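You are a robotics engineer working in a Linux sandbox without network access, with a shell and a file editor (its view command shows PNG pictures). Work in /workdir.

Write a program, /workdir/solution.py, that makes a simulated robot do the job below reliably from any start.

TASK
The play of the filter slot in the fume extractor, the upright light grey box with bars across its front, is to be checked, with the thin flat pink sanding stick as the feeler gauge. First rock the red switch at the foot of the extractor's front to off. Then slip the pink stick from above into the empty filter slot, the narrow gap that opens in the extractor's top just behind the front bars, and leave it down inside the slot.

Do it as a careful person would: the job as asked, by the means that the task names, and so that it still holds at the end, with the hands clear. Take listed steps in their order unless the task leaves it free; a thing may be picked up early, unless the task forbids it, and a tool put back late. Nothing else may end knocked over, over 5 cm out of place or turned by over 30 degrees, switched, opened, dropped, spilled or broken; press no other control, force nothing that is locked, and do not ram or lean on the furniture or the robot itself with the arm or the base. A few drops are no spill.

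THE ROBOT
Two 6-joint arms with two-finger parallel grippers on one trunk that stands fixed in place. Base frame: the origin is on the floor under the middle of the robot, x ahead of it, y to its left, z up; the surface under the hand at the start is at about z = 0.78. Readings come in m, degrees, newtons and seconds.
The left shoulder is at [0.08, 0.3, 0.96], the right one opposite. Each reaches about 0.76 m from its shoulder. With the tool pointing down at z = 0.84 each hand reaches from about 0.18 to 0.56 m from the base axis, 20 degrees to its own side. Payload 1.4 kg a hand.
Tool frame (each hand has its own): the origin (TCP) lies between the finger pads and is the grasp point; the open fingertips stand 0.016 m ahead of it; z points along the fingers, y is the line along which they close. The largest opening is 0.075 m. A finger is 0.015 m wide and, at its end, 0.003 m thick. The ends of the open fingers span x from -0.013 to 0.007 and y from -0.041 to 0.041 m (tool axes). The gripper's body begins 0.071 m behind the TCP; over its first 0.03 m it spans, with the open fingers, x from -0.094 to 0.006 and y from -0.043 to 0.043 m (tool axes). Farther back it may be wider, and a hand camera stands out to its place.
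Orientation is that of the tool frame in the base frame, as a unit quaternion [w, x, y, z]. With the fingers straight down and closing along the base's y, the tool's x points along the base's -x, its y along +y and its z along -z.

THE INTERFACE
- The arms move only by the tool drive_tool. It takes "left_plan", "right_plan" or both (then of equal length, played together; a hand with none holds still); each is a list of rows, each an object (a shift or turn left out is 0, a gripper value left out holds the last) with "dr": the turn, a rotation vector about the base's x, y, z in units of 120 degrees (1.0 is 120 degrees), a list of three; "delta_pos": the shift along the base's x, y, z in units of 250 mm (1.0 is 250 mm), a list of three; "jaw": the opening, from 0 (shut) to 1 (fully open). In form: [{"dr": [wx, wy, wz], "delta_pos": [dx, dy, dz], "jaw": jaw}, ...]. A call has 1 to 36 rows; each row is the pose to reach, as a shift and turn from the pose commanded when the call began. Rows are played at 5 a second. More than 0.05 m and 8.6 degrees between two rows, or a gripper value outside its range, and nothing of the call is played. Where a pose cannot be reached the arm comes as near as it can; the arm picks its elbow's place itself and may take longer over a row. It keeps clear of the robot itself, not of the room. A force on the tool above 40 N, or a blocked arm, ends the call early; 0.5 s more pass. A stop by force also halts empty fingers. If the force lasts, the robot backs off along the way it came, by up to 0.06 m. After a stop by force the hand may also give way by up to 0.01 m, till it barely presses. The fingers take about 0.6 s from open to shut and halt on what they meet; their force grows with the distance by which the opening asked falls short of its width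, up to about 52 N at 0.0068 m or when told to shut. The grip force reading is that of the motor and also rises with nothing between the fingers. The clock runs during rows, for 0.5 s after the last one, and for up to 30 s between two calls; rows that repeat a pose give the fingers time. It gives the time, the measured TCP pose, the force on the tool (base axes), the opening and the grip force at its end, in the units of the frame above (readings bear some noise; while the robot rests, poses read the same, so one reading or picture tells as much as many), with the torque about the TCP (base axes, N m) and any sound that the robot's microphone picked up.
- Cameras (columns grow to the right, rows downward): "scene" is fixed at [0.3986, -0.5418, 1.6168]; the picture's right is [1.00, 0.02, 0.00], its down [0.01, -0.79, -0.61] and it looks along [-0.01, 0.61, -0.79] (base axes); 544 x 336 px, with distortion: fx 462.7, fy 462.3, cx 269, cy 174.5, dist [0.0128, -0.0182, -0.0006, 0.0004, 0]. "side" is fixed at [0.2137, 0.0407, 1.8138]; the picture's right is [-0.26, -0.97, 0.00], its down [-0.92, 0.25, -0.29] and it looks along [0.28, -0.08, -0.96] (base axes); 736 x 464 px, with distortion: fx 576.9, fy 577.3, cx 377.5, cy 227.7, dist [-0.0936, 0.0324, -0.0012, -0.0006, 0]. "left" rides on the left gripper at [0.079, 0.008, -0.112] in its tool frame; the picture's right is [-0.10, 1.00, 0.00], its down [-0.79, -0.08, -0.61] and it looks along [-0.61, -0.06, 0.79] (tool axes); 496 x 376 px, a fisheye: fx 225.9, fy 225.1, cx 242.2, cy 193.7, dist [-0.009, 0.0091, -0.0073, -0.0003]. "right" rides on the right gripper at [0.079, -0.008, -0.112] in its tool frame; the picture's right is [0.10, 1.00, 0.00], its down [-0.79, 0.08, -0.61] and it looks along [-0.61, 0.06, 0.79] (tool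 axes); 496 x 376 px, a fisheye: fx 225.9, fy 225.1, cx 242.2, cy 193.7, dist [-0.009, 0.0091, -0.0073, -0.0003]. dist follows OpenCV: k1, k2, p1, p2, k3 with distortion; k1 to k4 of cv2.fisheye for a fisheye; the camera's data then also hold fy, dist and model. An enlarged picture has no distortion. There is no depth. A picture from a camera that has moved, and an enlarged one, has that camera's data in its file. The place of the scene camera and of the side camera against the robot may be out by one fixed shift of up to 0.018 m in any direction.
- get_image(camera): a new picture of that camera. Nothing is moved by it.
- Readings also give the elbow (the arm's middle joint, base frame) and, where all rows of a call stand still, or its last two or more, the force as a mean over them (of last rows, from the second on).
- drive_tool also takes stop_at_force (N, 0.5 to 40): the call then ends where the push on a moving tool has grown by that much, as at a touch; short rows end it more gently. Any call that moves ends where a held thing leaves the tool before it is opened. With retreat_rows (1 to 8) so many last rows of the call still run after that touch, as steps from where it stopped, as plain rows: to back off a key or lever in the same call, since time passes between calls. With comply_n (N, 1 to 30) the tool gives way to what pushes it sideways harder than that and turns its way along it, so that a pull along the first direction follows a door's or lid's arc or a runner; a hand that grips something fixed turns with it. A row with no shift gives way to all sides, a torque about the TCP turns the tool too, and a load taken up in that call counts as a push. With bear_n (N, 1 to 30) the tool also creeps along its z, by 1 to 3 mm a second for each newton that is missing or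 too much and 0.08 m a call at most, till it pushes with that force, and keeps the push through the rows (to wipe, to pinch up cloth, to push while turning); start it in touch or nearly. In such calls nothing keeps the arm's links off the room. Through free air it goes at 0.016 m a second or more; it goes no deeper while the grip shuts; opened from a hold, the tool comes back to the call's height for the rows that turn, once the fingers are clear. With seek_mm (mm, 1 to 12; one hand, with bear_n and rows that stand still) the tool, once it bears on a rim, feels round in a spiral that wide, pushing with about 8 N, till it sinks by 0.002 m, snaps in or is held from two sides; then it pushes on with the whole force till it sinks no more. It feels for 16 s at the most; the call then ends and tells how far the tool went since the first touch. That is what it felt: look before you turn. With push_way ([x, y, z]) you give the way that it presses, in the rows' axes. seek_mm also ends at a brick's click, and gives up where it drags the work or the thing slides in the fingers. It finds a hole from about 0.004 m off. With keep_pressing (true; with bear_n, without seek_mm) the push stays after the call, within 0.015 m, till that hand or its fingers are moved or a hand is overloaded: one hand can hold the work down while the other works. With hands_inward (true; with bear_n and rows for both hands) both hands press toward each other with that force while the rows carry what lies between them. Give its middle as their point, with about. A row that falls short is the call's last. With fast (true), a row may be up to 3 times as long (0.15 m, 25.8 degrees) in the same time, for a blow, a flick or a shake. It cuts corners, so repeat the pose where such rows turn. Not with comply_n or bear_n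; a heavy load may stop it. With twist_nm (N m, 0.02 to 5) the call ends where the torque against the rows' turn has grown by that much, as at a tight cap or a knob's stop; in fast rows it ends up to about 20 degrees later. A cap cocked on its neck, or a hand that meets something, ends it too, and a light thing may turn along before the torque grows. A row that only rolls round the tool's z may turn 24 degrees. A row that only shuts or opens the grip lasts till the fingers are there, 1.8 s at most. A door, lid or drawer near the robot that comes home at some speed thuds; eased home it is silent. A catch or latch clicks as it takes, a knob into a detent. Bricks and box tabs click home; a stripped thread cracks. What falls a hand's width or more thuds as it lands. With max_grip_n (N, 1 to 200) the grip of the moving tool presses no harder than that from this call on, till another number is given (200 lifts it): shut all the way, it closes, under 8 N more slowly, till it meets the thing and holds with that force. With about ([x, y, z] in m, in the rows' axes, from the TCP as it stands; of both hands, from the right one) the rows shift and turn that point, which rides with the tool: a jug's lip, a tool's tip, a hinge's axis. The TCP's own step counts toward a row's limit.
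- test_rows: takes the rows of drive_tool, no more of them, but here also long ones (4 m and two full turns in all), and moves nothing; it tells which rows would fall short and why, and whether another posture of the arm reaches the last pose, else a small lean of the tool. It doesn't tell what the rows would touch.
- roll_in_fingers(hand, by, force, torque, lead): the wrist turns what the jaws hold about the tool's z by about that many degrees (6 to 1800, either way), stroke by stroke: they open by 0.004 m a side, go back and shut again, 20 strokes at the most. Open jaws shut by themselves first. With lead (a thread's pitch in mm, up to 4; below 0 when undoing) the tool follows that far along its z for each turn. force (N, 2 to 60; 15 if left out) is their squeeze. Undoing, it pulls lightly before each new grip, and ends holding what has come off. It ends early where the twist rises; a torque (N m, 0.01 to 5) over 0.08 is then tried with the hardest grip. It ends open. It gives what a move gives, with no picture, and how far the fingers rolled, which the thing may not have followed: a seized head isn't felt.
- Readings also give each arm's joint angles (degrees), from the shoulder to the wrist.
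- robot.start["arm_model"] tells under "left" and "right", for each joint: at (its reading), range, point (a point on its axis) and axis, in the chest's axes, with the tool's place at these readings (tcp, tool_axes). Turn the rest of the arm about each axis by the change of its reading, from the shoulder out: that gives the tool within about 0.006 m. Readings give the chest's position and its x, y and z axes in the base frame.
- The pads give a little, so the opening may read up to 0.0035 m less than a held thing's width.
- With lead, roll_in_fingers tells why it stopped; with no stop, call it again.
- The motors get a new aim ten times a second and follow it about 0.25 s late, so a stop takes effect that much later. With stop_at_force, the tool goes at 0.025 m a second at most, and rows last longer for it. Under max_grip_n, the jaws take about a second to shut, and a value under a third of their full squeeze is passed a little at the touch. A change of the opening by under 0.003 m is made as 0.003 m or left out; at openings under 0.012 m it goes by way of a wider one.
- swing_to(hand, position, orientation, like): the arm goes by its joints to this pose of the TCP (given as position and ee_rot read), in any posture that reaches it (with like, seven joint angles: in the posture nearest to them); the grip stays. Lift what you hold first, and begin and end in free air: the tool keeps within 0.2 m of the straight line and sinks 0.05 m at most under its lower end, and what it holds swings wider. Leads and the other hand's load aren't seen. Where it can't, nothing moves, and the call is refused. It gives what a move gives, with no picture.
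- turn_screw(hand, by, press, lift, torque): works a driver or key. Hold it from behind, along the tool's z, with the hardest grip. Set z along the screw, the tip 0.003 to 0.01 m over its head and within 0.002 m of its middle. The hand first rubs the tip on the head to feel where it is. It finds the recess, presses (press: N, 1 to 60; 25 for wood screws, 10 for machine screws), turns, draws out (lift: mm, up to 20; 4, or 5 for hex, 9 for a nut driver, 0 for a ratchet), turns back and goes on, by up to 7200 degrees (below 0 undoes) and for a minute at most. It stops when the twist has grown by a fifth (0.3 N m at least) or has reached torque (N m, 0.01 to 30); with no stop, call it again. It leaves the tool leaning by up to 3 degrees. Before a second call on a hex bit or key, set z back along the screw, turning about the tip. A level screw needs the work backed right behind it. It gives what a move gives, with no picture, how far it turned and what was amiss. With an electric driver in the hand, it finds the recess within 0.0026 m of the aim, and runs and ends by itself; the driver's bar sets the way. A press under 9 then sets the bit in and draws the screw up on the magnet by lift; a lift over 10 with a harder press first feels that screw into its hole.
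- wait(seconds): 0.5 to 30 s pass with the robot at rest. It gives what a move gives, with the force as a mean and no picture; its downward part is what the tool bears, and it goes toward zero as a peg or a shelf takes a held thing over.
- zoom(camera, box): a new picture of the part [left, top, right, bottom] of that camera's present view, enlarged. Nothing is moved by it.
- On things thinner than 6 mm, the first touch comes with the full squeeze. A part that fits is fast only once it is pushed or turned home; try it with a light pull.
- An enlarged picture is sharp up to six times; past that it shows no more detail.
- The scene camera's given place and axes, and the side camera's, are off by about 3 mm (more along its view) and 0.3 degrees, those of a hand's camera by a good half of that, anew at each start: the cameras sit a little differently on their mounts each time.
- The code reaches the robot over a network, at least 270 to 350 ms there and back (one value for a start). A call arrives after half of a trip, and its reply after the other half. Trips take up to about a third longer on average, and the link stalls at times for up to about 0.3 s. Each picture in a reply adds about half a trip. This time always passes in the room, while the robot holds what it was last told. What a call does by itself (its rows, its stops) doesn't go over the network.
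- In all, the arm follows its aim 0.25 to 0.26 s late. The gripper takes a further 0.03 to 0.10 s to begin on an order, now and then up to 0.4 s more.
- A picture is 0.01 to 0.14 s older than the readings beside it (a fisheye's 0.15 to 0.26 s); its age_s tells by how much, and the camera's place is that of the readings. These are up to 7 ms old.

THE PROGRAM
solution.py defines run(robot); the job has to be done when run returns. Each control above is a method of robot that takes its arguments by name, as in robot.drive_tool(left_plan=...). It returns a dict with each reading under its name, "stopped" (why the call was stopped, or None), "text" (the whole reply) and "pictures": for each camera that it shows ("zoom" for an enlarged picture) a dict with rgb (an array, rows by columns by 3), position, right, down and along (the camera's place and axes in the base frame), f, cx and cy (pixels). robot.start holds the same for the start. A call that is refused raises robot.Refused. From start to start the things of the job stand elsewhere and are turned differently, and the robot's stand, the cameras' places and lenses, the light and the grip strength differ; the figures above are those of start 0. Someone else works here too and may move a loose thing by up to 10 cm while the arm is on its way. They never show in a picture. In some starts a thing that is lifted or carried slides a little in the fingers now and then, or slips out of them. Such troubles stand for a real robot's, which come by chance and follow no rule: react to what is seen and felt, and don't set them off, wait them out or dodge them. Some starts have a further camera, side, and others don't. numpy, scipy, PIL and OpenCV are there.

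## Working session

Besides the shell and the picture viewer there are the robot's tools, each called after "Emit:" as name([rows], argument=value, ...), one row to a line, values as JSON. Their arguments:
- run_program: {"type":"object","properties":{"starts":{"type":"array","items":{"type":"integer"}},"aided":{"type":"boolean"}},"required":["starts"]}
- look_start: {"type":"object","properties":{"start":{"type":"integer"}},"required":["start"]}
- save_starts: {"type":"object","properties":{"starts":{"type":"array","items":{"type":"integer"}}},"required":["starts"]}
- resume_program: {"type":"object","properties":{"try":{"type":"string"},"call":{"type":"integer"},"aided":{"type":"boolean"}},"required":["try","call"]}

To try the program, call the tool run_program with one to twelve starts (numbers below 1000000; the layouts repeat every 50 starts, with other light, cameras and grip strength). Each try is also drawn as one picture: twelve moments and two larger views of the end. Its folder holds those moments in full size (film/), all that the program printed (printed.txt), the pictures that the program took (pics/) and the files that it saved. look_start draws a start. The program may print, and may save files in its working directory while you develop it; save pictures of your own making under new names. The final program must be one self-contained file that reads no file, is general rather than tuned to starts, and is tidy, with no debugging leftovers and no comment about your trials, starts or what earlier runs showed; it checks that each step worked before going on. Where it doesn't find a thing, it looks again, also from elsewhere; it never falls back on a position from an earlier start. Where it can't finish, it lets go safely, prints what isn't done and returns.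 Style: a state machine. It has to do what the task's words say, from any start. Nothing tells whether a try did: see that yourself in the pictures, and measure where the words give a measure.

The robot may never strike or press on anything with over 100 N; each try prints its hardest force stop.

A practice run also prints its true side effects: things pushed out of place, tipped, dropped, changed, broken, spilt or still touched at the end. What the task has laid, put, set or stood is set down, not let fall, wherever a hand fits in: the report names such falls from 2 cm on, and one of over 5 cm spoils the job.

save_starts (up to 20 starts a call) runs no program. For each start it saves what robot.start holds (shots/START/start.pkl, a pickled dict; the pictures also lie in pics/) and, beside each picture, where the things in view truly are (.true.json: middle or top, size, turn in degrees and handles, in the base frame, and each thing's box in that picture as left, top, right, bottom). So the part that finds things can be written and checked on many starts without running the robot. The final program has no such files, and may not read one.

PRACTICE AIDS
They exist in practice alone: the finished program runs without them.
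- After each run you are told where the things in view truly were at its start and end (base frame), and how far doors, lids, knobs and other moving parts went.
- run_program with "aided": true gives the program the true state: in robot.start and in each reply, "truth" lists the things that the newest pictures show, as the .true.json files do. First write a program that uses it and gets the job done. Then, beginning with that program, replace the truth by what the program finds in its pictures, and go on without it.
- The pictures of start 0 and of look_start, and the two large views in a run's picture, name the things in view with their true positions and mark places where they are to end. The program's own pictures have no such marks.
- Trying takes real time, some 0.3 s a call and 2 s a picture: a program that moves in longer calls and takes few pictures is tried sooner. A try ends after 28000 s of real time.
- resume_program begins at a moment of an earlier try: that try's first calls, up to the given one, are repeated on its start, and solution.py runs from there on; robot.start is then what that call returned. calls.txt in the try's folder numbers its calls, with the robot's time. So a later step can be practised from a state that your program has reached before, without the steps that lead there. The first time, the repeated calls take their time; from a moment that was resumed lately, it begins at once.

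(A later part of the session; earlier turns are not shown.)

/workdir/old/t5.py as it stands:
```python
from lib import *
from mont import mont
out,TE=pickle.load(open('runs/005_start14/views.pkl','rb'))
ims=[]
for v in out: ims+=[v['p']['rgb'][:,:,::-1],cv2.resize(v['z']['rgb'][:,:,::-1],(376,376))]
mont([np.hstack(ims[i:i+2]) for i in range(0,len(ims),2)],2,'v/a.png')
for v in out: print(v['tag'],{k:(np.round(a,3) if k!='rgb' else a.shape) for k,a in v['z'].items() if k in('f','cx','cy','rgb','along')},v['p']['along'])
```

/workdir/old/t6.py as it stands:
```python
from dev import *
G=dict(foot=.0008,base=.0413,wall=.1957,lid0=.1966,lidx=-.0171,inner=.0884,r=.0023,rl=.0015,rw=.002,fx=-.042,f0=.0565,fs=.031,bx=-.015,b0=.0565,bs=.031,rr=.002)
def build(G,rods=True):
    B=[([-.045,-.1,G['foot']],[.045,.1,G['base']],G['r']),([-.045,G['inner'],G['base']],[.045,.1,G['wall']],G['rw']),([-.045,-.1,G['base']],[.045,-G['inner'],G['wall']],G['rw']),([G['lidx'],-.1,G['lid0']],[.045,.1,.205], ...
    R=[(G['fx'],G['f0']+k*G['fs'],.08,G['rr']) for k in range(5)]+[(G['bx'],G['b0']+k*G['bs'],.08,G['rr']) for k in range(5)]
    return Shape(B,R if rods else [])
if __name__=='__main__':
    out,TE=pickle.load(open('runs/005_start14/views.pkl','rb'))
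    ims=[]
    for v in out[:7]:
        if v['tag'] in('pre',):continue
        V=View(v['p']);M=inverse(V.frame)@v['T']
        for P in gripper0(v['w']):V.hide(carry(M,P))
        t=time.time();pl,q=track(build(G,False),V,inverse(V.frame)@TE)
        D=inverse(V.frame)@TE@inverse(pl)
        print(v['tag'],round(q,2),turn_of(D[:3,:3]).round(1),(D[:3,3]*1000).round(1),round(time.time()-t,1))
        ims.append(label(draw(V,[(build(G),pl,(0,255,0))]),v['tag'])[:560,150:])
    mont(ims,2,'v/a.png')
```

```bash
cd /workdir && cat dev.py t5.py t6.py t8.py && ls runs | tail -20 && cat runs/010_start3/log.txt
```

```text
import glob,pickle,json,time
exec(''.join(open(f).read() for f in sorted(glob.glob('/workdir/src/[a-w]_*.py'))))
from mont import mont
from lib import loadpic,truth
np.set_printoptions(precision=4,suppress=True,linewidth=170)
def draw(view,items,S=2,mask=True):
    im=cv2.resize(view.rgb[:,:,::-1],None,fx=S,fy=S,interpolation=cv2.INTER_CUBIC)
    if mask:
        c,_=cv2.findContours(cv2.resize(view.clear,None,fx=S,fy=S,interpolation=cv2.INTER_NEAREST),cv2.RETR_LIST,cv2.CHAIN_APPROX_NONE);cv2.drawContours(im,c,-1,(255,0,255),1)
    for shape,place,col in items:
        o=Outline(shape,view,place)
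        for u,n in zip((o.pixels+.5)*S-.5,o.normals):
            t=np.array([n[1],-n[0]])*2.5
            cv2.line(im,tuple(((u-t)*16).astype(int)),tuple(((u+t)*16).astype(int)),col,1,cv2.LINE_AA,4)
    return im
def label(im,s): cv2.putText(im,s,(5,18),0,0.6,(0,255,255),1,cv2.LINE_AA);return im
def gripper0(w):
    P=[corners([-.094,-.047,-.1],[.006,.047,-.062]),corners([-.075,-.03,-.2],[-.013,.03,-.1])]
    for s in(-1,1):
        P.append(np.vstack([corners([-.013,s*w/2,.016],[.007,s*(w/2+.003),.016]),corners([-.06,s*w/2,-.065],[.007,s*(w/2+.028),-.04])]))
    return P
class FakeRobot:
    class Refused(Exception):pass
    def __init__(s,n): s.start=pickle.load(open(f'/workdir/shots/{n}/start.pkl','rb'))
def setup(n):
    link=Link(FakeRobot(n));T=truth(n)
    return Hand(link,'left'),Hand(link,'right'),pose(rz(3),[*T['fume extractor']['centre'][:2],.78]),pose(rz(T['pink']['yaw']),T['pink']['centre'])
def loadview(d):
    V=View(d['V'])
    for P in gripper_solids(d['w']):V.hide(carry(inverse(d['mount']),P),3)
    return V
from dev import *
def crop(V,pl,S=4,pad=14,extra=[]):
    u=V.project(carry(pl,corners(-HALF,HALF)));lo=np.clip(u.min(0)-pad,0,V.size).astype(int);hi=np.clip(u.max(0)+pad,0,V.size).astype(int)
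    im=draw(V,[(STICK,pl,(0,255,0))]+extra,S)
    return im[lo[1]*S:hi[1]*S,lo[0]*S:hi[0]*S]
if __name__=='__main__':
  ims=[]
  for run,ks in (('009_start1',(7,8,9)),('009_start20',(7,13,15,16,19,23,27))):
    D=pickle.load(open(f'runs/{run}/views.pkl','rb'))
    for k in ks:
        d=D[k];V=loadview(d)
        if d['load'] is not None: pl=follow_stick(V,inverse(d['mount'])@d['load'])
        else:
            pl=find_stick(V,d['cam'],d['TE'][2,3])
            if pl is None: pl=inverse(d['cam'])@d['stick']
        print(run,k,round(refine(STICK,V,pl,reaches=(1.5,))[1],2),np.round(pink_share(V,pl),2))
        ims.append(label(crop(V,pl,3),str(k)))
  mont(ims,5,'v/a.png')
from dev import *
import sys
def err(S,tp): return None if S is None else (((S[:3,3]-tp['centre'])*1000).round(1),round((heading(S[:3,0])-tp['yaw']+90)%180-90,1),round(np.degrees(np.arccos(S[2,2])),1))
for s in (9,14,20):
    out,TE=pickle.load(open(f'runs/005_start{s}/views.pkl','rb'))
    for v in out:
        if v['tag'] not in('survey','mid'):continue
        V=View(v['p']);M=inverse(V.frame)@v['T']
        for P in gripper_solids(v['w']):V.hide(carry(M,P),3)
        pl0,q=track(EXTRACTOR,V,inverse(V.frame)@TE);cam=TE@inverse(pl0)
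        st=find_stick(V,cam,.78);print(s,v['h'],v['tag'],err(None if st is None else cam@st,truth(s)['pink']))
for run,ks in (('009_start1',(7,8,9)),('009_start20',(7,8,9,10,13,14,15))):
    D=pickle.load(open(f'runs/{run}/views.pkl','rb'))
    for k in ks:
        d=D[k];V=loadview(d);pl=find_stick(V,d['cam'],d['TE'][2,3])
        print(run,k,None if pl is None else (inverse(d['TE'])@d['cam']@pl)[:3,3]*1000)
for s in range(30):
    L,R,TE,S=setup(s);V=View(L.link.reading['pictures']['left'])
    for P in gripper_solids(.075):V.hide(carry(inverse(L.mount),P),3)
    pl=find_stick(V,V.frame,.78);print(s,err(None if pl is None else V.frame@pl,truth(s)['pink']),round(Outline(STICK,V,inverse(V.frame)@S).share,2),end=' | ' if s%2==0 else '\n')
from dev import *
import sys
def trace(f,*a):
    def tr(fr,ev,arg):
        if fr.f_code.co_name!='fit_lying': return None
        def loc(fr,ev,arg):
            if ev=='return':
                L=fr.f_locals;print('   line',fr.f_lineno,arg is not None,{k:np.round(np.array(L[k],float),3).tolist() for k in('first','last','ends','shown','scale','quality','pink','solid') if k in L})
            return loc
        return loc
    sys.settrace(tr);r=f(*a);sys.settrace(None);return r
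if __name__=='__main__':
  for run,k in (('009_start1',7),('009_start20',15)):
    d=pickle.load(open(f'runs/{run}/views.pkl','rb'))[k];print(run,k);trace(find_stick,loadview(d),d['cam'],d['TE'][2,3])
  for s in (6,11,13):
    L,R,TE,S=setup(s);V=View(L.link.reading['pictures']['left'])
    for P in gripper_solids(.075):V.hide(carry(inverse(L.mount),P),3)
    print(s);trace(find_stick,V,V.frame,.78)
003_start16
003_start8
004_start16
005_start14
005_start20
005_start9
006_start20
007_start16
008_start0
008_start14
008_start20
009_start1
009_start20
010_start1
010_start16
010_start18
010_start3
010_start5
010_start9
== draw_back 
  2s l n7 tip [301.9 304.5 932.7] F [2.8 0.1 0.4] w 0.0 g 45  
  4s r n7 tip [ 303.4 -300.9  933.1] F [2.8 0.4 0.7] w 0.0 g 40  
== seek_extractor 
  7s r n10 tip [ 317.  -248.2 1029.7] F [ 0.1 -0.8  1.7] w 0.0 g 40  
  look 0 r  TRUE [-11.3 282.    3. ] yaw 128.0 tilt 0 foot 0
    fix [0. 0. 0.] [1.5 0.3 0. ]
== switch_off 
  14s r n16 tip [-126.4  -67.5   81.3] F [-0.7 -0.2  0.7] w 0.0 g 40  
  look 1 r  TRUE [-11.3 282.    3. ] yaw 128.0 tilt 0 foot 0
    fix [-1.5 -6.1 -3.1] [ 1.4  0.9 -0.2]
  17s r n4 tip [-99.8 -69.4  36.3] F [-3.6 -1.3  2.5] w 0.0 g 39  
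  look 2 r  TRUE [-11.3 282.    3. ] yaw 128.0 tilt 0 foot 0
    fix [-1. -5. -4.] [1.6 0.7 0. ]
  look 3 r [164, 93, 254, 183] TRUE [-11.3 282.    3. ] yaw 128.0 tilt 0 foot 0
    rocker 11
  20s r n3 tip [-78.9 -69.6  14.6] F [-3.9 -2.2  2.4] w 0.0 g 40  
  look 4 r  TRUE [-11.3 282.    3. ] yaw 128.0 tilt 0 foot 0
    fix [-0.7 -5.9 -3.9] [1.5 0.9 0.2]
  23s r n2 tip [-73.5 -67.2  15.1] F [-2.6 -1.1  1.7] w 0.0 g 40  
  24s r n2 tip [-69.9 -69.1  13.6] F [-3.2 -1.3  2.3] w 0.0 g 40  
  26s r n2 tip [-67.5 -68.9  13. ] F [-3.3 -0.9  3. ] w 0.0 g 40  
  27s r n2 tip [-63.4 -69.   14.1] F [-4.4 -3.2  1.1] w 0.0 g 40  
  28s r n2 tip [-61.1 -68.3  13.1] F [-3.2 -1.5  0.7] w 0.0 g 40  
  29s r n2 tip [-58.4 -68.4  12.6] F [-3.5 -1.5  1.9] w 0.0 g 40  
  31s r n2 tip [-57. -69.  11.] F [-4.3 -0.2  1.8] w 0.0 g 40  
  32s r n2 tip [-55.3 -69.1   8.9] F [-4.7 -2.   1. ] w 0.0 g 40  
  34s r n2 tip [-53.7 -69.2   7.3] F [-3.8 -1.5  1.1] w 0.0 g 40  
  35s r n2 tip [-53.4 -69.2   7. ] F [-8.1 -0.7  4.1] w 0.0 g 40  
  36s r n2 tip [-53.  -69.3   7.1] F [-11.2  -2.    6.9] w 0.0 g 40  
  38s r n2 tip [-52.8 -69.3   7.1] F [-12.3  -1.5   8.4] w 0.0 g 40  
  39s r n3 tip [-74.8 -72.2  10.4] F [ 3.9  1.4 -2.9] w 0.0 g 40   heard: click
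  41s r n3 tip [-92.6 -65.9  42.3] F [ 2.1  1.4 -3.1] w 0.0 g 40  
  look 5 r  TRUE [-12.3 282.    3. ] yaw 128.0 tilt 0 foot 0
    fix [-0.3 -7.1 -4.6] [ 1.6  0.6 -0.2]
  look 6 r [177, 93, 267, 183] TRUE [-12.3 282.    3. ] yaw 128.0 tilt 0 foot 0
    rocker 12
  44s r n3 tip [-83.3 -69.4  21.4] F [-4.2 -1.   1.5] w 0.0 g 40  
  look 7 r  TRUE [-12.3 282.    3. ] yaw 128.0 tilt 0 foot 0
    fix [-1.3 -5.6 -4.1] [ 1.5  0.7 -0. ]
  46s r n2 tip [-81.4 -69.1  15. ] F [-1.9 -0.2  1.5] w 0.0 g 40  
  48s r n2 tip [-79.2 -68.7  14.7] F [-3.4 -1.9  1.6] w 0.0 g 40  
  49s r n2 tip [-75.2 -68.2  16.8] F [-2.7 -0.5  3. ] w 0.0 g 40  
  50s r n2 tip [-71.2 -69.7  16.5] F [-2.1 -2.   1.8] w 0.0 g 40  
  52s r n2 tip [-68.5 -68.4  15.5] F [-3.  -1.2  1.6] w 0.0 g 40  
  53s r n2 tip [-65.6 -69.   16.5] F [-3.9 -0.9  1.9] w 0.0 g 40  
  54s r n2 tip [-61.9 -69.4  15.6] F [-2.7 -0.8  0.7] w 0.0 g 40  
  56s r n2 tip [-59.2 -69.2  13.3] F [-1.7  0.7  0.7] w 0.0 g 40  
  57s r n2 tip [-58.2 -69.1  12.7] F [-3.9 -1.1  1.1] w 0.0 g 40  
  58s r n2 tip [-56.4 -69.1  10.2] F [-4.8 -1.5  1.7] w 0.0 g 40  
  60s r n2 tip [-54.8 -69.2   8.7] F [-3.6 -0.6  1.4] w 0.0 g 40  
  61s r n2 tip [-51.6 -69.2   7.5] F [-4.3 -1.   0.8] w 0.0 g 40   heard: click
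  62s r n3 tip [-81.6 -70.3  14.2] F [ 3.4  0.8 -1.8] w 0.0 g 40  
  64s r n3 tip [-94.1 -67.3  41.1] F [ 2.6  1.7 -2.1] w 0.0 g 40  
  look 8 r  TRUE [-12.3 282.    3. ] yaw 128.0 tilt 0 foot 0
    fix [ 0.4 -7.  -5.3] [ 1.7  0.3 -0.2]
  look 9 r [175, 95, 265, 185] TRUE [-12.3 282.    3. ] yaw 128.0 tilt 0 foot 0
    rocker -9
  70s r n18 tip [-323.6 -256.5  214.8] F [-1.3  2.8 -2. ] w 0.0 g 40  
== seek_stick 
  73s l n8 tip [-256.7  302.8  216.8] F [2.5 0.2 1.1] w 0.0 g 45  
  look 10 l  TRUE [-12.3 282.    3. ] yaw 128.0 tilt 0 foot 0
    fix [ 6.3 -1.3  1. ] [ 2.9  2.3 -3.7]
  78s l n9 tip [-279.5  395.3  280.9] F [ 0.5 -0.2  2.1] w 0.0 g 45  
  look 11 l  TRUE [-12.3 282.    3. ] yaw 128.0 tilt 0 foot 0
    fix [18.6 -6.4  2.4] [ 1.2  0.2 -3.6]
  83s l n12 tip [-280.4  406.7  278.1] F [0.9 1.2 1.9] w 0.0 g 44  
  look 12 l  TRUE [-12.3 282.    3. ] yaw 128.0 tilt 0 foot 0
    fix [19.2  3.1 -9.5] [ 1.7  3.5 -4.8]
  88s l n11 tip [-289.1  244.9  213.6] F [-1.6  1.  -1.5] w 0.0 g 45  
  look 13 l  TRUE [-12.3 282.    3. ] yaw 128.0 tilt 0 foot 0
  94s l n12 tip [-300.7  461.8  218. ] F [ 2.1 -1.1  2.6] w 0.0 g 45  
  97s r n10 tip [-270.4  -95.6  215.5] F [-2.  -2.5 -1.7] w 0.0 g 40  
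  look 14 r  TRUE [-12.3 282.    3. ] yaw 128.0 tilt 0 foot 0
    fix [ 4.9 -1.   1.4] [ 2.2  2.  -0.3]
  102s r n9 tip [-291.3 -187.1  282.6] F [1.1 0.5 1.5] w 0.0 g 40  
  look 15 r  TRUE [-12.3 282.    3. ] yaw 128.0 tilt 0 foot 0
    fix [-1.  -0.8  2.4] [ 1.2 -1.2 -0.5]
  107s r n12 tip [-297.5 -195.3  277.5] F [-0.1 -1.   1.6] w 0.0 g 40  
  look 16 r  TRUE [-12.3 282.    3. ] yaw 128.0 tilt 0 foot 0
    fix [-2.8  3.6 -3. ] [ 1.9 -0.1  0. ]
  113s r n11 tip [-297.1  -35.1  214.2] F [-1.9 -2.3 -2.9] w 0.0 g 40  
  look 17 r  TRUE [-12.3 282.    3. ] yaw 128.0 tilt 0 foot 0
    fix [ 8.4 -1.8  2.5] [ 2.2  2.7 -0.8]
  119s r n12 tip [-320.  -251.2  216.1] F [1.9 0.5 2.6] w 0.0 g 40  
!! setback seek_stick the pink stick was not found
== recover 
  121s l n5 tip [-320.5  462.4  253.2] F [ 1.5 -0.2 -2.6] w 41.6 g 0  
  123s r n5 tip [-339.8 -253.1  252.3] F [-1.2 -0.1 -3.7] w 42.0 g 0  
== seek_stick 
  126s l n10 tip [-258.6  303.2  216. ] F [-1.   1.4 -1.2] w 0.0 g 39  
  look 18 l  TRUE [-12.3 282.    3. ] yaw 128.0 tilt 0 foot 0
    fix [17.4  1.6 -0.9] [ 2.7  3.4 -4.7]
  131s l n9 tip [-278.1  394.5  283. ] F [1.3 0.  1.4] w 0.0 g 40  
  look 19 l  TRUE [-12.3 282.    3. ] yaw 128.0 tilt 0 foot 0
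    fix [17.9 -5.  -2.2] [ 0.7  0.1 -3.5]
  137s l n12 tip [-279.7  407.   274.3] F [ 0.3  1.6 -1.2] w 0.0 g 40  
  look 20 l  TRUE [-12.3 282.    3. ] yaw 128.0 tilt 0 foot 0
    fix [ 17.8   2.5 -10.2] [ 1.7  3.5 -4.7]
  143s l n11 tip [-287.8  244.1  216.3] F [-0.7  2.1 -1.5] w 0.0 g 40  
  look 21 l  TRUE [-12.3 282.    3. ] yaw 128.0 tilt 0 foot 0
  148s l n12 tip [-301.4  463.3  217.3] F [ 0.5 -1.8 -0.3] w 0.0 g 40  
  151s r n10 tip [-271.9  -95.5  214.6] F [-1.7 -1.9 -2.6] w 0.0 g 45  
  look 22 r  TRUE [-12.3 282.    3. ] yaw 128.0 tilt 0 foot 0
    fix [ 2.4  0.4 -0.6] [ 2.   1.5 -0.4]
  156s r n9 tip [-291.6 -185.4  281. ] F [ 1.   1.5 -0.4] w 0.0 g 46  
  look 23 r  TRUE [-12.3 282.    3. ] yaw 128.0 tilt 0 foot 0
    fix [-0.7 -2.3  0.9] [ 1.4 -1.3 -0.3]
  161s r n12 tip [-297.1 -197.2  281.4] F [ 1.1 -0.8  1.6] w 0.0 g 45  
  look 24 r  TRUE [-12.3 282.    3. ] yaw 128.0 tilt 0 foot 0
    fix [-2.7  3.1 -4.4] [ 1.9 -0.2  0.2]
  167s r n11 tip [-297.4  -34.5  212.2] F [-3.  -2.8 -2.1] w 0.0 g 45  
  look 25 r  TRUE [-12.3 282.    3. ] yaw 128.0 tilt 0 foot 0
    fix [ 9.8 -2.   2.7] [ 2.2  3.  -0.7]
  172s r n12 tip [-320.2 -252.9  218.6] F [2.3 1.2 1.9] w 0.0 g 45  
!! setback seek_stick the pink stick was not found
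== recover 
  174s l n5 tip [-320.6  463.8  253.5] F [ 1.7 -1.2 -1.2] w 42.0 g 0  
  176s r n5 tip [-339.6 -252.3  254.4] F [-0.4 -1.1 -3.1] w 41.8 g 0  
== seek_stick 
  179s l n10 tip [-259.4  302.9  216.2] F [-2.6  2.  -1.4] w 0.0 g 45  
  look 26 l  TRUE [-12.3 282.    3. ] yaw 128.0 tilt 0 foot 0
    fix [17.1  1.3  2.7] [ 3.   3.5 -4.7]
  184s l n9 tip [-277.3  394.5  282.7] F [ 0.9 -0.8  1.5] w 0.0 g 46  
  look 27 l  TRUE [-12.3 282.    3. ] yaw 128.0 tilt 0 foot 0
    fix [19.  -5.3  1.5] [ 1.2  0.2 -3.6]
  190s l n12 tip [-280.2  406.7  274. ] F [ 0.9  2.1 -1.5] w 0.0 g 46  
  look 28 l  TRUE [-12.3 282.    3. ] yaw 128.0 tilt 0 foot 0
    fix [18.8  2.8 -8.1] [ 1.9  3.6 -4.8]
  195s l n11 tip [-288.6  243.8  217.9] F [-1.5  3.6 -3.8] w 0.0 g 45  
  look 29 l  TRUE [-12.3 282.    3. ] yaw 128.0 tilt 0 foot 0
  200s l n12 tip [-300.4  463.6  217.6] F [ 2.5 -0.8  2.1] w 0.0 g 45  
  203s r n10 tip [-270.4  -97.3  215.5] F [ 0.3 -2.4  0.1] w 0.0 g 45  
  look 30 r  TRUE [-12.3 282.    3. ] yaw 128.0 tilt 0 foot 0
    fix [ 1.9 -1.5 -1.5] [2.1 1.3 0. ]
  208s r n8 tip [-293.2 -185.3  278.3] F [ 1.3  1.7 -1.8] w 0.0 g 45  
  look 31 r  TRUE [-12.3 282.    3. ] yaw 128.0 tilt 0 foot 0
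    fix [-1.2 -1.7  0.6] [ 1.5 -1.3 -0.4]
  213s r n12 tip [-297.1 -196.8  280.6] F [ 1.  -1.8  1.2] w 0.0 g 45  
  look 32 r  TRUE [-12.3 282.    3. ] yaw 128.0 tilt 0 foot 0
    fix [-2.8  3.4 -4. ] [ 1.8 -0.3  0.2]
  218s r n11 tip [-297.   -34.7  213.7] F [-2.4 -3.1 -1.7] w 0.0 g 45  
  look 33 r  TRUE [-12.3 282.    3. ] yaw 128.0 tilt 0 foot 0
    fix [ 9.5 -1.8  3.2] [ 2.3  3.  -0.7]
  223s r n12 tip [-321.  -251.8  217.5] F [1.7 1.5 3.1] w 0.0 g 46  
!! setback seek_stick the pink stick was not found
== recover 
  225s l n5 tip [-319.   464.3  253.6] F [ 0.6 -1.4 -2.3] w 42.0 g 0  
  227s r n5 tip [-340.5 -252.6  253.4] F [ 0.   1.6 -1.5] w 42.0 g 0  
== seek_stick 
  230s l n10 tip [-260.5  303.2  215.7] F [-1.6  1.7 -2.6] w 0.0 g 45  
  look 34 l  TRUE [-12.3 282.    3. ] yaw 128.0 tilt 0 foot 0
    fix [19.5  2.   0.8] [ 2.7  3.7 -4.8]
  235s l n9 tip [-276.1  395.5  282.8] F [ 1.4 -0.1  1.5] w 0.0 g 46  
  look 35 l  TRUE [-12.3 282.    3. ] yaw 128.0 tilt 0 foot 0
    fix [18.3 -5.4  1.5] [ 1.2  0.1 -3.7]
  240s l n12 tip [-281.6  406.5  273.3] F [ 0.   1.4 -1.6] w 0.0 g 45  
  look 36 l  TRUE [-12.3 282.    3. ] yaw 128.0 tilt 0 foot 0
    fix [18.3  3.2 -9.9] [ 1.6  3.6 -4.7]
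  246s l n11 tip [-287.8  243.   218.2] F [-1.   1.4 -1.4] w 0.0 g 46  
  look 37 l  TRUE [-12.3 282.    3. ] yaw 128.0 tilt 0 foot 0
  251s l n12 tip [-299.9  463.7  217.2] F [ 0.8 -1.6  2.7] w 0.0 g 44  
  254s r n10 tip [-271.4  -95.2  215.1] F [-1.2 -2.2 -0.9] w 0.0 g 46  
  look 38 r  TRUE [-12.3 282.    3. ] yaw 128.0 tilt 0 foot 0
    fix [ -7.   -2.4 -12.7] [ 2.1 -1.3  0.1]
  258s r n8 tip [-292.4 -186.3  277.5] F [ 0.5  1.8 -2.6] w 0.0 g 45  
  look 39 r  TRUE [-12.3 282.    3. ] yaw 128.0 tilt 0 foot 0
    fix [ 0.5 -2.5  0.1] [ 1.5 -1.3 -0.2]
  263s r n12 tip [-296.8 -197.4  283.5] F [ 0.7 -1.   1.9] w 0.0 g 45  
  look 40 r  TRUE [-12.3 282.    3. ] yaw 128.0 tilt 0 foot 0
    fix [-2.1  2.2 -4.9] [ 1.9 -0.3  0.4]
  268s r n11 tip [-297.9  -34.7  214.1] F [-1.9 -2.5 -0.5] w 0.0 g 46  
  look 41 r  TRUE [-12.3 282.    3. ] yaw 128.0 tilt 0 foot 0
    fix [ 7.8 -1.5  2.8] [ 2.3  2.7 -0.8]
  273s r n12 tip [-320.  -253.4  215.4] F [1.3 1.1 1.8] w 0.0 g 46  
!! setback seek_stick the pink stick was not found
== recover 
  275s l n5 tip [-319.4  464.6  253. ] F [ 0.9 -1.6 -2. ] w 42.0 g 0  
  277s r n5 tip [-339.4 -253.2  251.9] F [ 1.3  1.1 -2.6] w 42.2 g 0  
== seek_stick 
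  280s l n10 tip [-259.5  302.8  216.5] F [-1.5  2.3 -2.6] w 0.0 g 42  
  look 42 l  TRUE [-12.3 282.    3. ] yaw 128.0 tilt 0 foot 0
    fix [18.9  0.8  0.3] [ 2.7  3.7 -4.6]
  286s l n9 tip [-276.8  394.2  283.5] F [ 1.9 -0.5  1.4] w 0.0 g 42  
  look 43 l  TRUE [-12.3 282.    3. ] yaw 128.0 tilt 0 foot 0
    fix [19.2 -4.  -1.3] [ 0.8  0.2 -3.6]
  292s l n12 tip [-280.4  407.2  273.3] F [ 1.7  0.9 -0.2] w 0.0 g 42  
  look 44 l  TRUE [-12.3 282.    3. ] yaw 128.0 tilt 0 foot 0
    fix [18.6  2.1 -6.2] [ 2.   3.8 -4.8]
  298s l n11 tip [-288.4  244.4  217.2] F [-0.7  2.1 -1.6] w 0.0 g 42  
  look 45 l  TRUE [-12.3 282.    3. ] yaw 128.0 tilt 0 foot 0
  303s l n12 tip [-301.1  462.4  217.3] F [ 1.2 -1.5  1.8] w 0.0 g 41  
  306s r n10 tip [-270.9  -94.1  214.5] F [-2.4 -1.5 -2.2] w 0.0 g 40  
  look 46 r  TRUE [-12.3 282.    3. ] yaw 128.0 tilt 0 foot 0
    fix [ 0.6 -1.7 -1.6] [ 2.  1. -0.]
  311s r n8 tip [-292.9 -187.6  279. ] F [ 1.6  2.2 -1.2] w 0.0 g 40  
  look 47 r  TRUE [-12.3 282.    3. ] yaw 128.0 tilt 0 foot 0
    fix [-1.2 -1.9  0.1] [ 1.4 -1.4 -0.3]
  316s r n12 tip [-296.6 -196.6  281.6] F [ 0.1 -0.6  1.8] w 0.0 g 40  
  look 48 r  TRUE [-12.3 282.    3. ] yaw 128.0 tilt 0 foot 0
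    fix [-3.5  2.7 -6.5] [ 2.1 -0.6  0.2]
  322s r n11 tip [-296.8  -34.7  214. ] F [-2.1 -1.6 -2. ] w 0.0 g 40  
  look 49 r  TRUE [-12.3 282.    3. ] yaw 128.0 tilt 0 foot 0
    fix [ 8.3 -0.3  3.3] [ 2.1  2.8 -1.1]
  327s r n12 tip [-320.9 -251.8  217. ] F [ 0.9 -1.   2.6] w 0.0 g 40  
!! setback seek_stick the pink stick was not found
cpu 73
```

```bash
cd /workdir && cat runs/010_start16/log.txt; nproc; free -g
```

```text
== draw_back 
  2s l n7 tip [304.3 299.4 932.4] F [ 5.9 -0.8  1. ] w 0.0 g 44  
  4s r n7 tip [ 301.5 -299.9  933.7] F [ 4.  -0.5  1.1] w 0.0 g 44  
== seek_extractor 
  7s r n9 tip [ 319.6 -247.8 1030.4] F [1.4 0.2 2.5] w 0.0 g 43  
  look 0 r  TRUE [-95.   79.1   3. ] yaw -81.0 tilt 0 foot 0
    fix [-0. -0.  0.] [0.3 2.6 0. ]
== switch_off 
  14s r n16 tip [-124.9  -66.9   79.6] F [-0.1 -0.4  2.2] w 0.0 g 44  
  look 1 r  TRUE [-95.   79.1   3. ] yaw -81.0 tilt 0 foot 0
    fix [-1.9 -3.6 -3.4] [-0.4  2.6  0.2]
  17s r n4 tip [-101.   -72.2   36.4] F [-4.5 -2.1  2.6] w 0.0 g 44  
  look 2 r  TRUE [-95.   79.1   3. ] yaw -81.0 tilt 0 foot 0
    fix [-1.  -0.5 -6.6] [-0.2  1.8  0.3]
  look 3 r [162, 95, 252, 185] TRUE [-95.   79.1   3. ] yaw -81.0 tilt 0 foot 0
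    rocker 11
  20s r n3 tip [-78.7 -68.5  14.8] F [-3.1 -0.7  1.8] w 0.0 g 44  
  look 4 r  TRUE [-95.   79.1   3. ] yaw -81.0 tilt 0 foot 0
    fix [-0.9 -0.1 -6.8] [-0.3  2.   0.3]
  22s r n2 tip [-74.5 -67.5  14.5] F [-1.6  0.   3.1] w 0.0 g 43  
  23s r n2 tip [-71.9 -68.2  13.4] F [-2.6 -1.   1.3] w 0.0 g 44  
  25s r n2 tip [-68.5 -69.   14.6] F [-3.  -1.2  1.4] w 0.0 g 44  
  26s r n2 tip [-65.7 -69.1  14.1] F [-2.8 -0.3  0.9] w 0.0 g 44  
  27s r n2 tip [-62.1 -68.8  13. ] F [-3.4 -1.4  1.4] w 0.0 g 44  
  28s r n2 tip [-58.5 -70.1  12.5] F [-4.4 -1.9  2.8] w 0.0 g 43  
  30s r n2 tip [-58.4 -69.9   9.3] F [-3.4 -2.2  0.7] w 0.0 g 43  
  31s r n2 tip [-56.6 -69.8   7.3] F [-4.8 -1.9  1.7] w 0.0 g 44  
  32s r n2 tip [-55.4 -69.5   5.8] F [-5.  -1.1  1.4] w 0.0 g 43  
  33s r n2 tip [-52.3 -70.    4.6] F [-3.9 -0.4  1.6] w 0.0 g 44   heard: click
  35s r n3 tip [-80.1 -69.   13.7] F [ 3.7  1.4 -2.1] w 0.0 g 44  
  36s r n3 tip [-93.6 -67.5  43.1] F [ 2.9  1.1 -2.1] w 0.0 g 44  
  look 5 r  TRUE [-95.   79.1   3. ] yaw -81.0 tilt 0 foot 0
    fix [-0.8 -2.2 -5.3] [-0.5  2.9  0.2]
  look 6 r [176, 95, 266, 185] TRUE [-95.   79.1   3. ] yaw -81.0 tilt 0 foot 0
    rocker -9
  42s r n18 tip [-322.7 -253.3  206. ] F [-1.6  2.2 -4.3] w 0.0 g 43  
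== seek_stick 
  45s l n8 tip [-240.6  302.6  206.9] F [0.7 2.  0.8] w 0.0 g 43  
  look 7 l  TRUE [-95.   79.1   3. ] yaw -81.0 tilt 0 foot 0
    fix [-6.9 -5.1 12.5] [-0.5 -1.2  2.3]
== choose_grasp stick [-95.3  75.9   3. ] 99
== close_in stick [-95.3  75.9   3. ] 99 grasp 58 lean -40 shift
  51s l n14 tip [-104.1  135.9   84.6] F [-5.4  1.4 -0.6] w 41.8 g 0  
  look 8 l  TRUE [-95.   79.1   3. ] yaw -81.0 tilt 0 foot 0
    fix [-7.8  4.1  1.2] [-1.9 -1.8  1.9]
  55s l n3 tip [-101.2  138.6   52.8] F [0.2 0.7 1.2] w 41.8 g 0  
  56s l n2 tip [-105.   142.8   46.5] F [ 4.4 -1.2  0.9] w 41.8 g 0  
  look 9 l  TRUE [-95.   79.1   3. ] yaw -81.0 tilt 0 foot 0
  58s l n3 tip [-107.   143.    21.7] F [0.5 1.3 1.7] w 41.8 g 0  
  look 10 l  TRUE [-95.   79.1   3. ] yaw -81.0 tilt 0 foot 0
== take stick [-96.5  80.2   3. ] 99
  60s l n2 tip [-109.5  139.7   12.1] F [-2.8  1.3  0.9] w 41.8 g 0  
  61s l n2 tip [-104.7  137.    13.7] F [-2.4  1.1  0.1] w 41.8 g 0  
  62s l n2 tip [-104.1  136.5   15.5] F [-3.1  0.9 -0.2] w 41.8 g 0  
  64s l n7 tip [-104.   136.8   13.3] F [-0.3  0.  -0.4] w 41.8 g 0  stopped in row 4 (left hand): the force on the tool changed by as much as was asked; the commanded pose now lies on the row's line, as far along as the tool got
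  65s l n7 tip [-104.9  137.    13.1] F [-2.5  1.3  0. ] w 41.8 g 0  stopped in row 2 (left hand): the force on the tool changed by as much as was asked; the commanded pose now lies on the row's line, as far along as the tool got
  67s l n4 tip [-104.9  137.4    2.4] F [-3.1  0.1  0.7] w 0.0 g 40  
!! setback take the fingers missed the stick
== recover 
  69s l n5 tip [-122.1  136.1   34.6] F [ 5.2 -1.4 -1.2] w 42.5 g 0  
  70s r n5 tip [-343.4 -253.2  243.4] F [ 0.6  1.6 -2.5] w 41.8 g 0  
== seek_stick 
  74s l n14 tip [-240.7  299.   209.6] F [ 1.8 -1.4  2.3] w 0.0 g 44  
  look 11 l  TRUE [-95.   79.1   3. ] yaw -81.0 tilt 0 foot 0
    fix [-7.9 -8.2 11.6] [-0.7 -1.3  2.3]
== choose_grasp stick [-95.7  74.9   3. ] 99
  79s r n4 tip [-318.2 -252.4  212.7] F [-0.6 -1.8  1.5] w 41.8 g 0  
== close_in stick [-95.7  74.9   3. ] 99 grasp 58 lean -40 shift
  83s l n13 tip [-106.3  135.3   84.4] F [ 4.6 -1.8  0.5] w 41.8 g 0  
  look 12 l  TRUE [-95.   79.1   3. ] yaw -81.0 tilt 0 foot 0
    fix [-6.6  4.2  0.9] [-2.2 -2.1  1.5]
  87s l n3 tip [-103.3  144.5   49.2] F [-0.4  1.2  0.2] w 41.8 g 0  
  look 13 l  TRUE [-95.   79.1   3. ] yaw -81.0 tilt 0 foot 0
  89s l n3 tip [-102.   139.7   23.9] F [-0.1  0.3  1.3] w 41.8 g 0  
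  90s l n2 tip [-103.2  141.7   20.2] F [-1.6  1.8  2.7] w 41.8 g 0  
  look 14 l  TRUE [-95.   79.1   3. ] yaw -81.0 tilt 0 foot 0
== take stick [-96.6  85.8   3. ] 99
  92s l n2 tip [-104.8  142.9   18. ] F [ 1.2 -0.4  1.6] w 41.8 g 0  
  94s l n8 tip [-104.6  144.     3.4] F [-1.1  0.  -0.1] w 41.8 g 0  stopped in row 6 (left hand): the force on the tool changed by as much as was asked; the commanded pose now lies on the row's line, as far along as the tool got
  96s l n4 tip [-103.4  143.9    2.6] F [1.2 0.5 0.7] w 17.6 g 59  
  98s l n6 tip [-108.7  146.3   29.4] F [-0.3 -0.1 -3.3] w 17.6 g 58 foot [-110.5  158.2   30. ] ax [-8.6 56.6  0.8] 
  look 15 l  TRUE [-97.9  81.2  29. ] yaw -81.0 tilt 1 foot 25
  look 16 l [202, 134, 283, 232] TRUE [-97.9  81.2  29. ] yaw -81.0 tilt 1 foot 25
    load tip [58.3  2.  -1.1] lean -39.2 side 0.4 centre [-98.3  88.9  30.5] ax [-8.2 56.7  0. ]
== lay_handy 
  101s l n9 tip [-103.7  254.7   55.3] F [ 0.5 -0.6  1.3] w 17.6 g 58 foot [-101.6  266.3   56.3] ax [ 0.5 57.3 -0.8] 
  103s l n3 tip [-111.8  258.4   19.1] F [-0.4 -0.9  1.6] w 17.6 g 58 foot [-109.7  270.    20. ] ax [ 0.5 57.3 -0.8] 
  104s l n2 tip [-113.2  258.8   13.2] F [-4.1  0.   0.7] w 17.6 g 58 foot [-111.1  270.5   14.1] ax [ 0.4 57.3 -0.9] 
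  105s l n2 tip [-110.2  257.6   14.2] F [-2.3 -0.1  0.2] w 17.6 g 59 foot [-108.1  269.3   15.1] ax [ 0.3 57.3 -1.1] 
  108s l n7 tip [-106.   256.9    2.8] F [ 0.1  0.9 -0.3] w 17.6 g 58 foot [-103.9  268.5    3.7] ax [ 0.3 57.3 -1. ] stopped in row 7 (left hand): the force on the tool changed by as much as was asked; the commanded pose now lies on the row's line, as far along as the tool got
  109s l n4 tip [-105.8  257.1    2.6] F [-1.9 -0.2  0.5] w 41.8 g 0  
  111s l n4 tip [-109.   257.3   56.3] F [-0.5  0.3 -1.8] w 41.8 g 0  
== choose_grasp stick [-110.  200.    3.] 90
== close_in stick [-110.  200.    3.] -90 grasp -58 lean 15 direct
  118s l n31 tip [-107.8  255.9   89.1] F [-4.2 -0.5 -0.5] w 41.8 g 0  
  look 17 l  TRUE [-106.1  191.8    3. ] yaw -90.0 tilt 0 foot 0
== seek_stick 
  126s l n22 tip [-235.5  303.3  202.8] F [ 3.6 -0.3  3.2] w 0.0 g 40  
  look 18 l  TRUE [-106.1  191.8    3. ] yaw -90.0 tilt 0 foot 0
    fix [-7.7 -5.8 10. ] [-0.8 -1.4  2.5]
== choose_grasp stick [-106.7  189.7    3. ] 90
== close_in stick [-106.7  189.7    3. ] -90 grasp -58 lean 15 direct
  134s l n22 tip [-111.6  247.    82.1] F [-5.3  0.   0.1] w 42.5 g 0  
  look 19 l  TRUE [-106.1  191.8    3. ] yaw -90.0 tilt 0 foot 0
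  137s l n3 tip [-103.9  241.8   50.2] F [1.2 0.9 1.8] w 42.5 g 0  
  139s l n2 tip [-110.1  237.    45.1] F [0.  0.8 1.9] w 42.5 g 0  
  look 20 l  TRUE [-106.1  191.8    3. ] yaw -90.0 tilt 0 foot 0
!! setback close_in the stick is no longer under the hand
== recover 
  141s l n5 tip [-131.4  236.3   78.3] F [ 3.2  0.1 -1.4] w 42.5 g 0  
  143s r n5 tip [-338.7 -252.5  249.1] F [ 0.   0.7 -1.9] w 41.8 g 0  
== seek_stick 
  149s l n24 tip [-235.4  300.   208.3] F [ 2.5 -0.5  0. ] w 0.0 g 42  
  look 21 l  TRUE [-106.1  191.8    3. ] yaw -90.0 tilt 0 foot 0
    fix [-4.9 -4.8 10.5] [-0.8 -1.   2.3]
== choose_grasp stick [-105.8  189.2    3. ] 90
  152s r n4 tip [-319.2 -251.6  211.5] F [-0.6 -2.7  3.1] w 41.8 g 0  
== close_in stick [-105.8  189.2    3. ] -90 grasp -58 lean 15 direct
  158s l n23 tip [-112.6  247.4   82.2] F [-4.3 -0.1  0.4] w 42.1 g 0  
  look 22 l  TRUE [-106.1  191.8    3. ] yaw -90.0 tilt 0 foot 0
== seek_stick 
  166s l n23 tip [-230.9  301.5  204.6] F [ 3.4 -0.5  1.7] w 0.0 g 44  
  look 23 l  TRUE [-106.1  191.8    3. ] yaw -90.0 tilt 0 foot 0
    fix [-5.1 -6.2 12. ] [-0.7 -0.9  2.4]
== choose_grasp stick [-105.9  188.4    3. ] 90
== close_in stick [-105.9  188.4    3. ] -90 grasp -58 lean 15 direct
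  173s l n22 tip [-112.7  246.4   81.4] F [-5.2 -0.1  0.4] w 42.5 g 0  
  look 24 l  TRUE [-106.1  191.8    3. ] yaw -90.0 tilt 0 foot 0
  177s l n3 tip [-100.7  239.3   50.7] F [2.3 0.4 1.1] w 42.5 g 0  
  178s l n2 tip [-110.7  238.1   40.9] F [-3.  -0.2  0.1] w 42.5 g 0  
  179s l n2 tip [-109.4  237.    43. ] F [-1.4  1.  -1.7] w 42.5 g 0  
  look 25 l  TRUE [-106.1  191.8    3. ] yaw -90.0 tilt 0 foot 0
  181s l n2 tip [-104.4  234.6   27.7] F [-0.6  0.7  1.7] w 42.5 g 0  
  182s l n2 tip [-110.6  235.7   17.2] F [0.1 0.5 1.5] w 42.5 g 0  
  look 26 l  TRUE [-106.1  191.8    3. ] yaw -90.0 tilt 0 foot 0
== take stick [-108.3  178.5    3. ] -90
  184s l n2 tip [-111.4  237.2   14. ] F [-4.7  0.1  2.7] w 42.5 g 0  
  185s l n2 tip [-109.4  237.    13.2] F [-1.   0.6  0.6] w 42.5 g 0  
  187s l n7 tip [-104.4  234.9    2.7] F [-0.2 -0.1  0.6] w 42.5 g 0  stopped in row 6 (left hand): the force on the tool changed by as much as was asked; the commanded pose now lies on the row's line, as far along as the tool got
  189s l n4 tip [-104.4  234.4    1. ] F [-1.2 -0.5  1. ] w 18.0 g 58  
  191s l n6 tip [-108.3  235.    29.2] F [-0.5 -0.6 -3.2] w 18.0 g 58 foot [-107.9  107.    31.5] ax [  0.2 -57.3   0.1] 
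  look 27 l  TRUE [-107.1  191.9   30. ] yaw -91.0 tilt 1 foot 27
  look 28 l [186, 0, 283, 216] TRUE [-107.1  191.9   31. ] yaw -91.0 tilt 1 foot 27
    load tip [-56.3   1.   -2.1] lean 15.4 side 0.5 centre [-109.7  178.6   31.1] ax [ -0.3 -57.3  -0.3]
== bring_to_slot 
  198s l n25 tip [-103.4   38.8  231.4] F [-0.5  0.4  1. ] w 18.0 g 58 foot [-105.8   38.   105.1] ax [ -0.2  -0.9 -57.3] 
  look 29 l  TRUE [-105.9   43.6  177. ] yaw -90.0 tilt 90 foot 107
    fix [-3.2  1.7  7. ] [-2.3  0.1  0.6]
  look 30 l [184, 0, 283, 215] TRUE [-105.9   43.6  177. ] yaw -90.0 tilt 90 foot 107
    load tip [-56.3   0.7   2.4] lean 12.0 side 0.6 centre [-103.2   44.5  179.2] ax [ -4.6  -2.1 -57.1]
  201s l n2 tip [-91.5  41.6 229.4] F [-1.8  4.7 -0.2] w 18.0 g 59 foot [-90.4  44.3 103.1] ax [ -0.6   0.9 -57.3] 
  202s l n2 tip [-90.3  39.2 234. ] F [-0.8  1.  -0.2] w 18.0 g 58 foot [-87.2  40.4 107.7] ax [  0.3   0.2 -57.3] 
  look 31 l  TRUE [-90.   40.8 176. ] yaw 1.0 tilt 95 foot 106
    fix [-8.4  1.6  5. ] [-2.1 -1.7  0.5]
  206s l n8 tip [-92.5  37.6 375.2] F [-3.8  6.5 -4. ] w 18.0 g 58 foot [-88.8  37.9 248.9] ax [  0.6  -0.2 -57.3] 
  look 32 l  TRUE [-91.4  32.8 318. ] yaw -8.0 tilt 94 foot 248
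  look 33 l [185, 0, 282, 215] TRUE [-91.4  32.8 319. ] yaw -8.0 tilt 94 foot 248
    load tip [-54.1   0.5   4.2] lean 13.3 side 0.5 centre [-86.5  37.8 321.3] ax [  1.8  -0.3 -57.3]
  208s l n5 tip [-33.2  40.  371.8] F [-4.6  4.5 -2. ] w 18.0 g 58 foot [-28.8  38.8 247.7] ax [  0.1  -0.8 -57.3] 
== lower 
  210s l n2 tip [-31.8  38.6 361. ] F [-3.6  4.4 -3.4] w 18.0 g 58 foot [-28.8  39.6 236.9] ax [ -0.6   0.3 -57.3] 
  211s l n2 tip [-29.6  36.4 339.5] F [ 5.3 -6.9  2.4] w 18.0 g 58 foot [-26.5  38.9 215.5] ax [ -0.5   0.9 -57.3] 
  look 34 l  TRUE [-29.3  32.6 282. ] yaw 32.0 tilt 91 foot 212
  look 35 l [185, 0, 282, 215] TRUE [-29.3  33.6 282. ] yaw 32.0 tilt 91 foot 212
    load tip [-54.6   0.5   3.9] lean 13.6 side 0.4 centre [-25.9  37.7 284.9] ax [ -0.2   0.8 -57.3]
  213s l n2 tip [-32.5  39.  331.4] F [ 3.  -4.4  1. ] w 18.0 g 58 foot [-28.9  40.6 206.8] ax [ -0.1   0.5 -57.3] 
  215s l n2 tip [-33.3  40.  323.3] F [ 4.1 -5.9  1.9] w 18.0 g 58 foot [-28.9  40.3 198.8] ax [  0.2  -0.1 -57.3] 
  216s l n2 tip [-32.7  39.8 317.3] F [ 3.1 -5.   2.2] w 18.0 g 58 foot [-28.3  40.1 192.8] ax [  0.2  -0.1 -57.3] 
  look 36 l  TRUE [-32.1  36.7 260. ] yaw -9.0 tilt 92 foot 190
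  look 37 l [185, 0, 282, 215] TRUE [-32.1  36.7 260. ] yaw -10.0 tilt 92 foot 190
    load tip [-54.6   0.5   3.5] lean 13.5 side 0.4 centre [-29.   40.2 262.7] ax [  0.1  -0.1 -57.3]
  219s l n2 tip [-32.9  40.1 307.4] F [ 4.5 -6.6  1.9] w 18.0 g 58 foot [-29.4  40.7 182.8] ax [ -0.    0.  -57.3] 
  220s l n2 tip [-32.1  39.8 299.1] F [ 2.4 -3.9  2.6] w 18.0 g 58 foot [-28.6  40.2 174.5] ax [ -0.   -0.  -57.3] 
  221s l n2 tip [-32.2  39.2 290.8] F [ 2.4 -4.6  1.3] w 18.0 g 58 foot [-28.4  39.5 166.2] ax [  0.1  -0.1 -57.3] 
  look 38 l  TRUE [-31.1  36.7 234. ] yaw -11.0 tilt 92 foot 164
    fix [-5.3  0.   5.3] [-2.2 -0.7 -0.2]
  look 39 l [184, 0, 282, 215] TRUE [-31.1  36.7 234. ] yaw -11.0 tilt 92 foot 164
    load tip [-54.6   0.5   4.4] lean 11.6 side 0.4 centre [-27.4  37.6 236.1] ax [ -2.7  -0.1 -57.2]
  224s l n2 tip [-29.8  40.4 287.2] F [ 4.8 -5.4  1.5] w 18.0 g 58 foot [-26.6  40.  162.5] ax [ -0.5  -0.4 -57.3] 
  225s l n2 tip [-33.9  40.  278.9] F [ 3.7 -4.8  1.1] w 18.0 g 58 foot [-29.4  40.1 154.3] ax [  0.   -0.2 -57.3] 
  226s l n2 tip [-33.9  40.1 272.9] F [ 2.1 -2.   0.7] w 18.0 g 58 foot [-29.1  41.  148.3] ax [  0.1   0.2 -57.3] 
  228s l n2 tip [-33.2  40.4 269.4] F [ 2.4 -2.3  2.3] w 18.0 g 58 foot [-27.5  40.3 144.8] ax [  0.6  -0.2 -57.3] 
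  229s l n2 tip [-32.9  41.1 266.8] F [ 2.1 -3.3  1.5] w 18.0 g 58 foot [-27.6  39.9 142.3] ax [  0.4  -0.8 -57.3] 
  230s l n2 tip [-33.3  39.  258.9] F [-2.1  2.8 -0.2] w 18.0 g 58 foot [-28.8  39.2 134.3] ax [  0.   -0.1 -57.3] 
  231s l n2 tip [-33.   38.7 251.1] F [0.1 0.3 1.7] w 18.0 g 58 foot [-28.4  39.2 126.5] ax [  0.    0.  -57.3] 
  look 40 l  TRUE [-31.9  40.7 195. ] yaw -3.0 tilt 94 foot 125
    fix [-10.2   0.8   6.2] [-2.1 -2.2  0.7]
  look 41 l [183, 0, 282, 215] TRUE [-31.9  40.7 195. ] yaw -3.0 tilt 94 foot 125
    load tip [-54.6   0.4   4.1] lean 11.6 side 0.3 centre [-32.2  40.5 198. ] ax [  1.5  -0.  -57.3]
  234s l n2 tip [-35.4  38.8 245.6] F [-4.   3.6 -0.8] w 18.0 g 58 foot [-31.5  41.1 121.1] ax [ -0.1   0.9 -57.3] 
  235s l n2 tip [-32.3  40.5 245.7] F [-4.2  4.9 -0.5] w 18.0 g 58 foot [-28.3  40.6 121. ] ax [ -0.1  -0.1 -57.3] 
  236s l n2 tip [-31.2  38.5 241.8] F [-0.9 -0.8  2.2] w 18.0 g 59 foot [-26.5  37.7 117.3] ax [  0.2  -0.6 -57.3] 
  238s l n2 tip [-33.5  38.4 231.7] F [-3.1  3.   0.3] w 18.0 g 58 foot [-29.4  38.5 107.1] ax [  0.   -0.2 -57.3] 
  239s l n2 tip [-32.8  39.7 223.8] F [-0.2  0.5  2.7] w 18.0 g 58 foot [-28.7  40.   99.2] ax [  0.   -0.1 -57.3] 
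  240s l n2 tip [-32.5  39.6 213.7] F [-0.4 -1.6  1.9] w 18.0 g 58 foot [-28.6  40.2  89.1] ax [ -0.2   0.1 -57.3] 
  241s l n2 tip [-31.9  39.2 205.4] F [-0.7  1.1  1.7] w 18.0 g 58 foot [-28.1  39.6  80.8] ax [ -0.2   0.  -57.3] 
  look 42 l  TRUE [-28.   39.5 148. ] yaw -5.0 tilt 93 foot 78
    fix [-10.3   0.3   5.7] [-1.9 -2.4  0.4]
  look 43 l [183, 0, 282, 215] TRUE [-28.   39.5 148. ] yaw -5.0 tilt 93 foot 78
    load tip [-54.6   0.7  -0.4] lean 13.8 side 0.2 centre [-30.3  39.3 150.3] ax [  2.2   0.  -57.3]
  244s l n2 tip [-29.7  41.6 193.4] F [-3.   3.2 -0.7] w 18.0 g 58 foot [-29.1  43.7  68.8] ax [  0.5   0.6 -57.3] 
  246s l n2 tip [-27.5  38.8 187.5] F [-4.8  4.5  0.5] w 18.0 g 58 foot [-28.5  39.9  62.9] ax [ -0.3   0.2 -57.3] 
  look 44 l  TRUE [-26.   39.4 131. ] yaw -14.0 tilt 90 foot 61
    fix [-8.8  1.   5.9] [-2.1 -1.8  0.3]
== let_go 
  248s l n4 tip [-25.6  39.  187.5] F [-2.3  2.4 -0.2] w 33.8 g 0  
  251s l n7 tip [-25.4  38.9 202. ] F [-0.7  0.2 -2.9] w 33.8 g 0  
  252s l n2 tip [-24.5  39.2 219.9] F [-1.3  1.5 -1.7] w 33.8 g 0  
  254s l n6 tip [-102.3   36.5  224. ] F [ 2.5 -3.2  0.6] w 33.8 g 0  
  look 45 l  TRUE [-25.   38.4 115. ] yaw -89.0 tilt 90 foot 45
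    fix [-8.   0.9  4.1] [-2.1 -1.5  0.6]
  261s l n26 tip [-275.4  468.1  212.1] F [ 2.7 -0.9  2. ] w 33.8 g 0  
cpu 33
2
               total        used        free      shared  buff/cache   available
Mem:               3           0           3           0           0           3
Swap:              0           0           0
```

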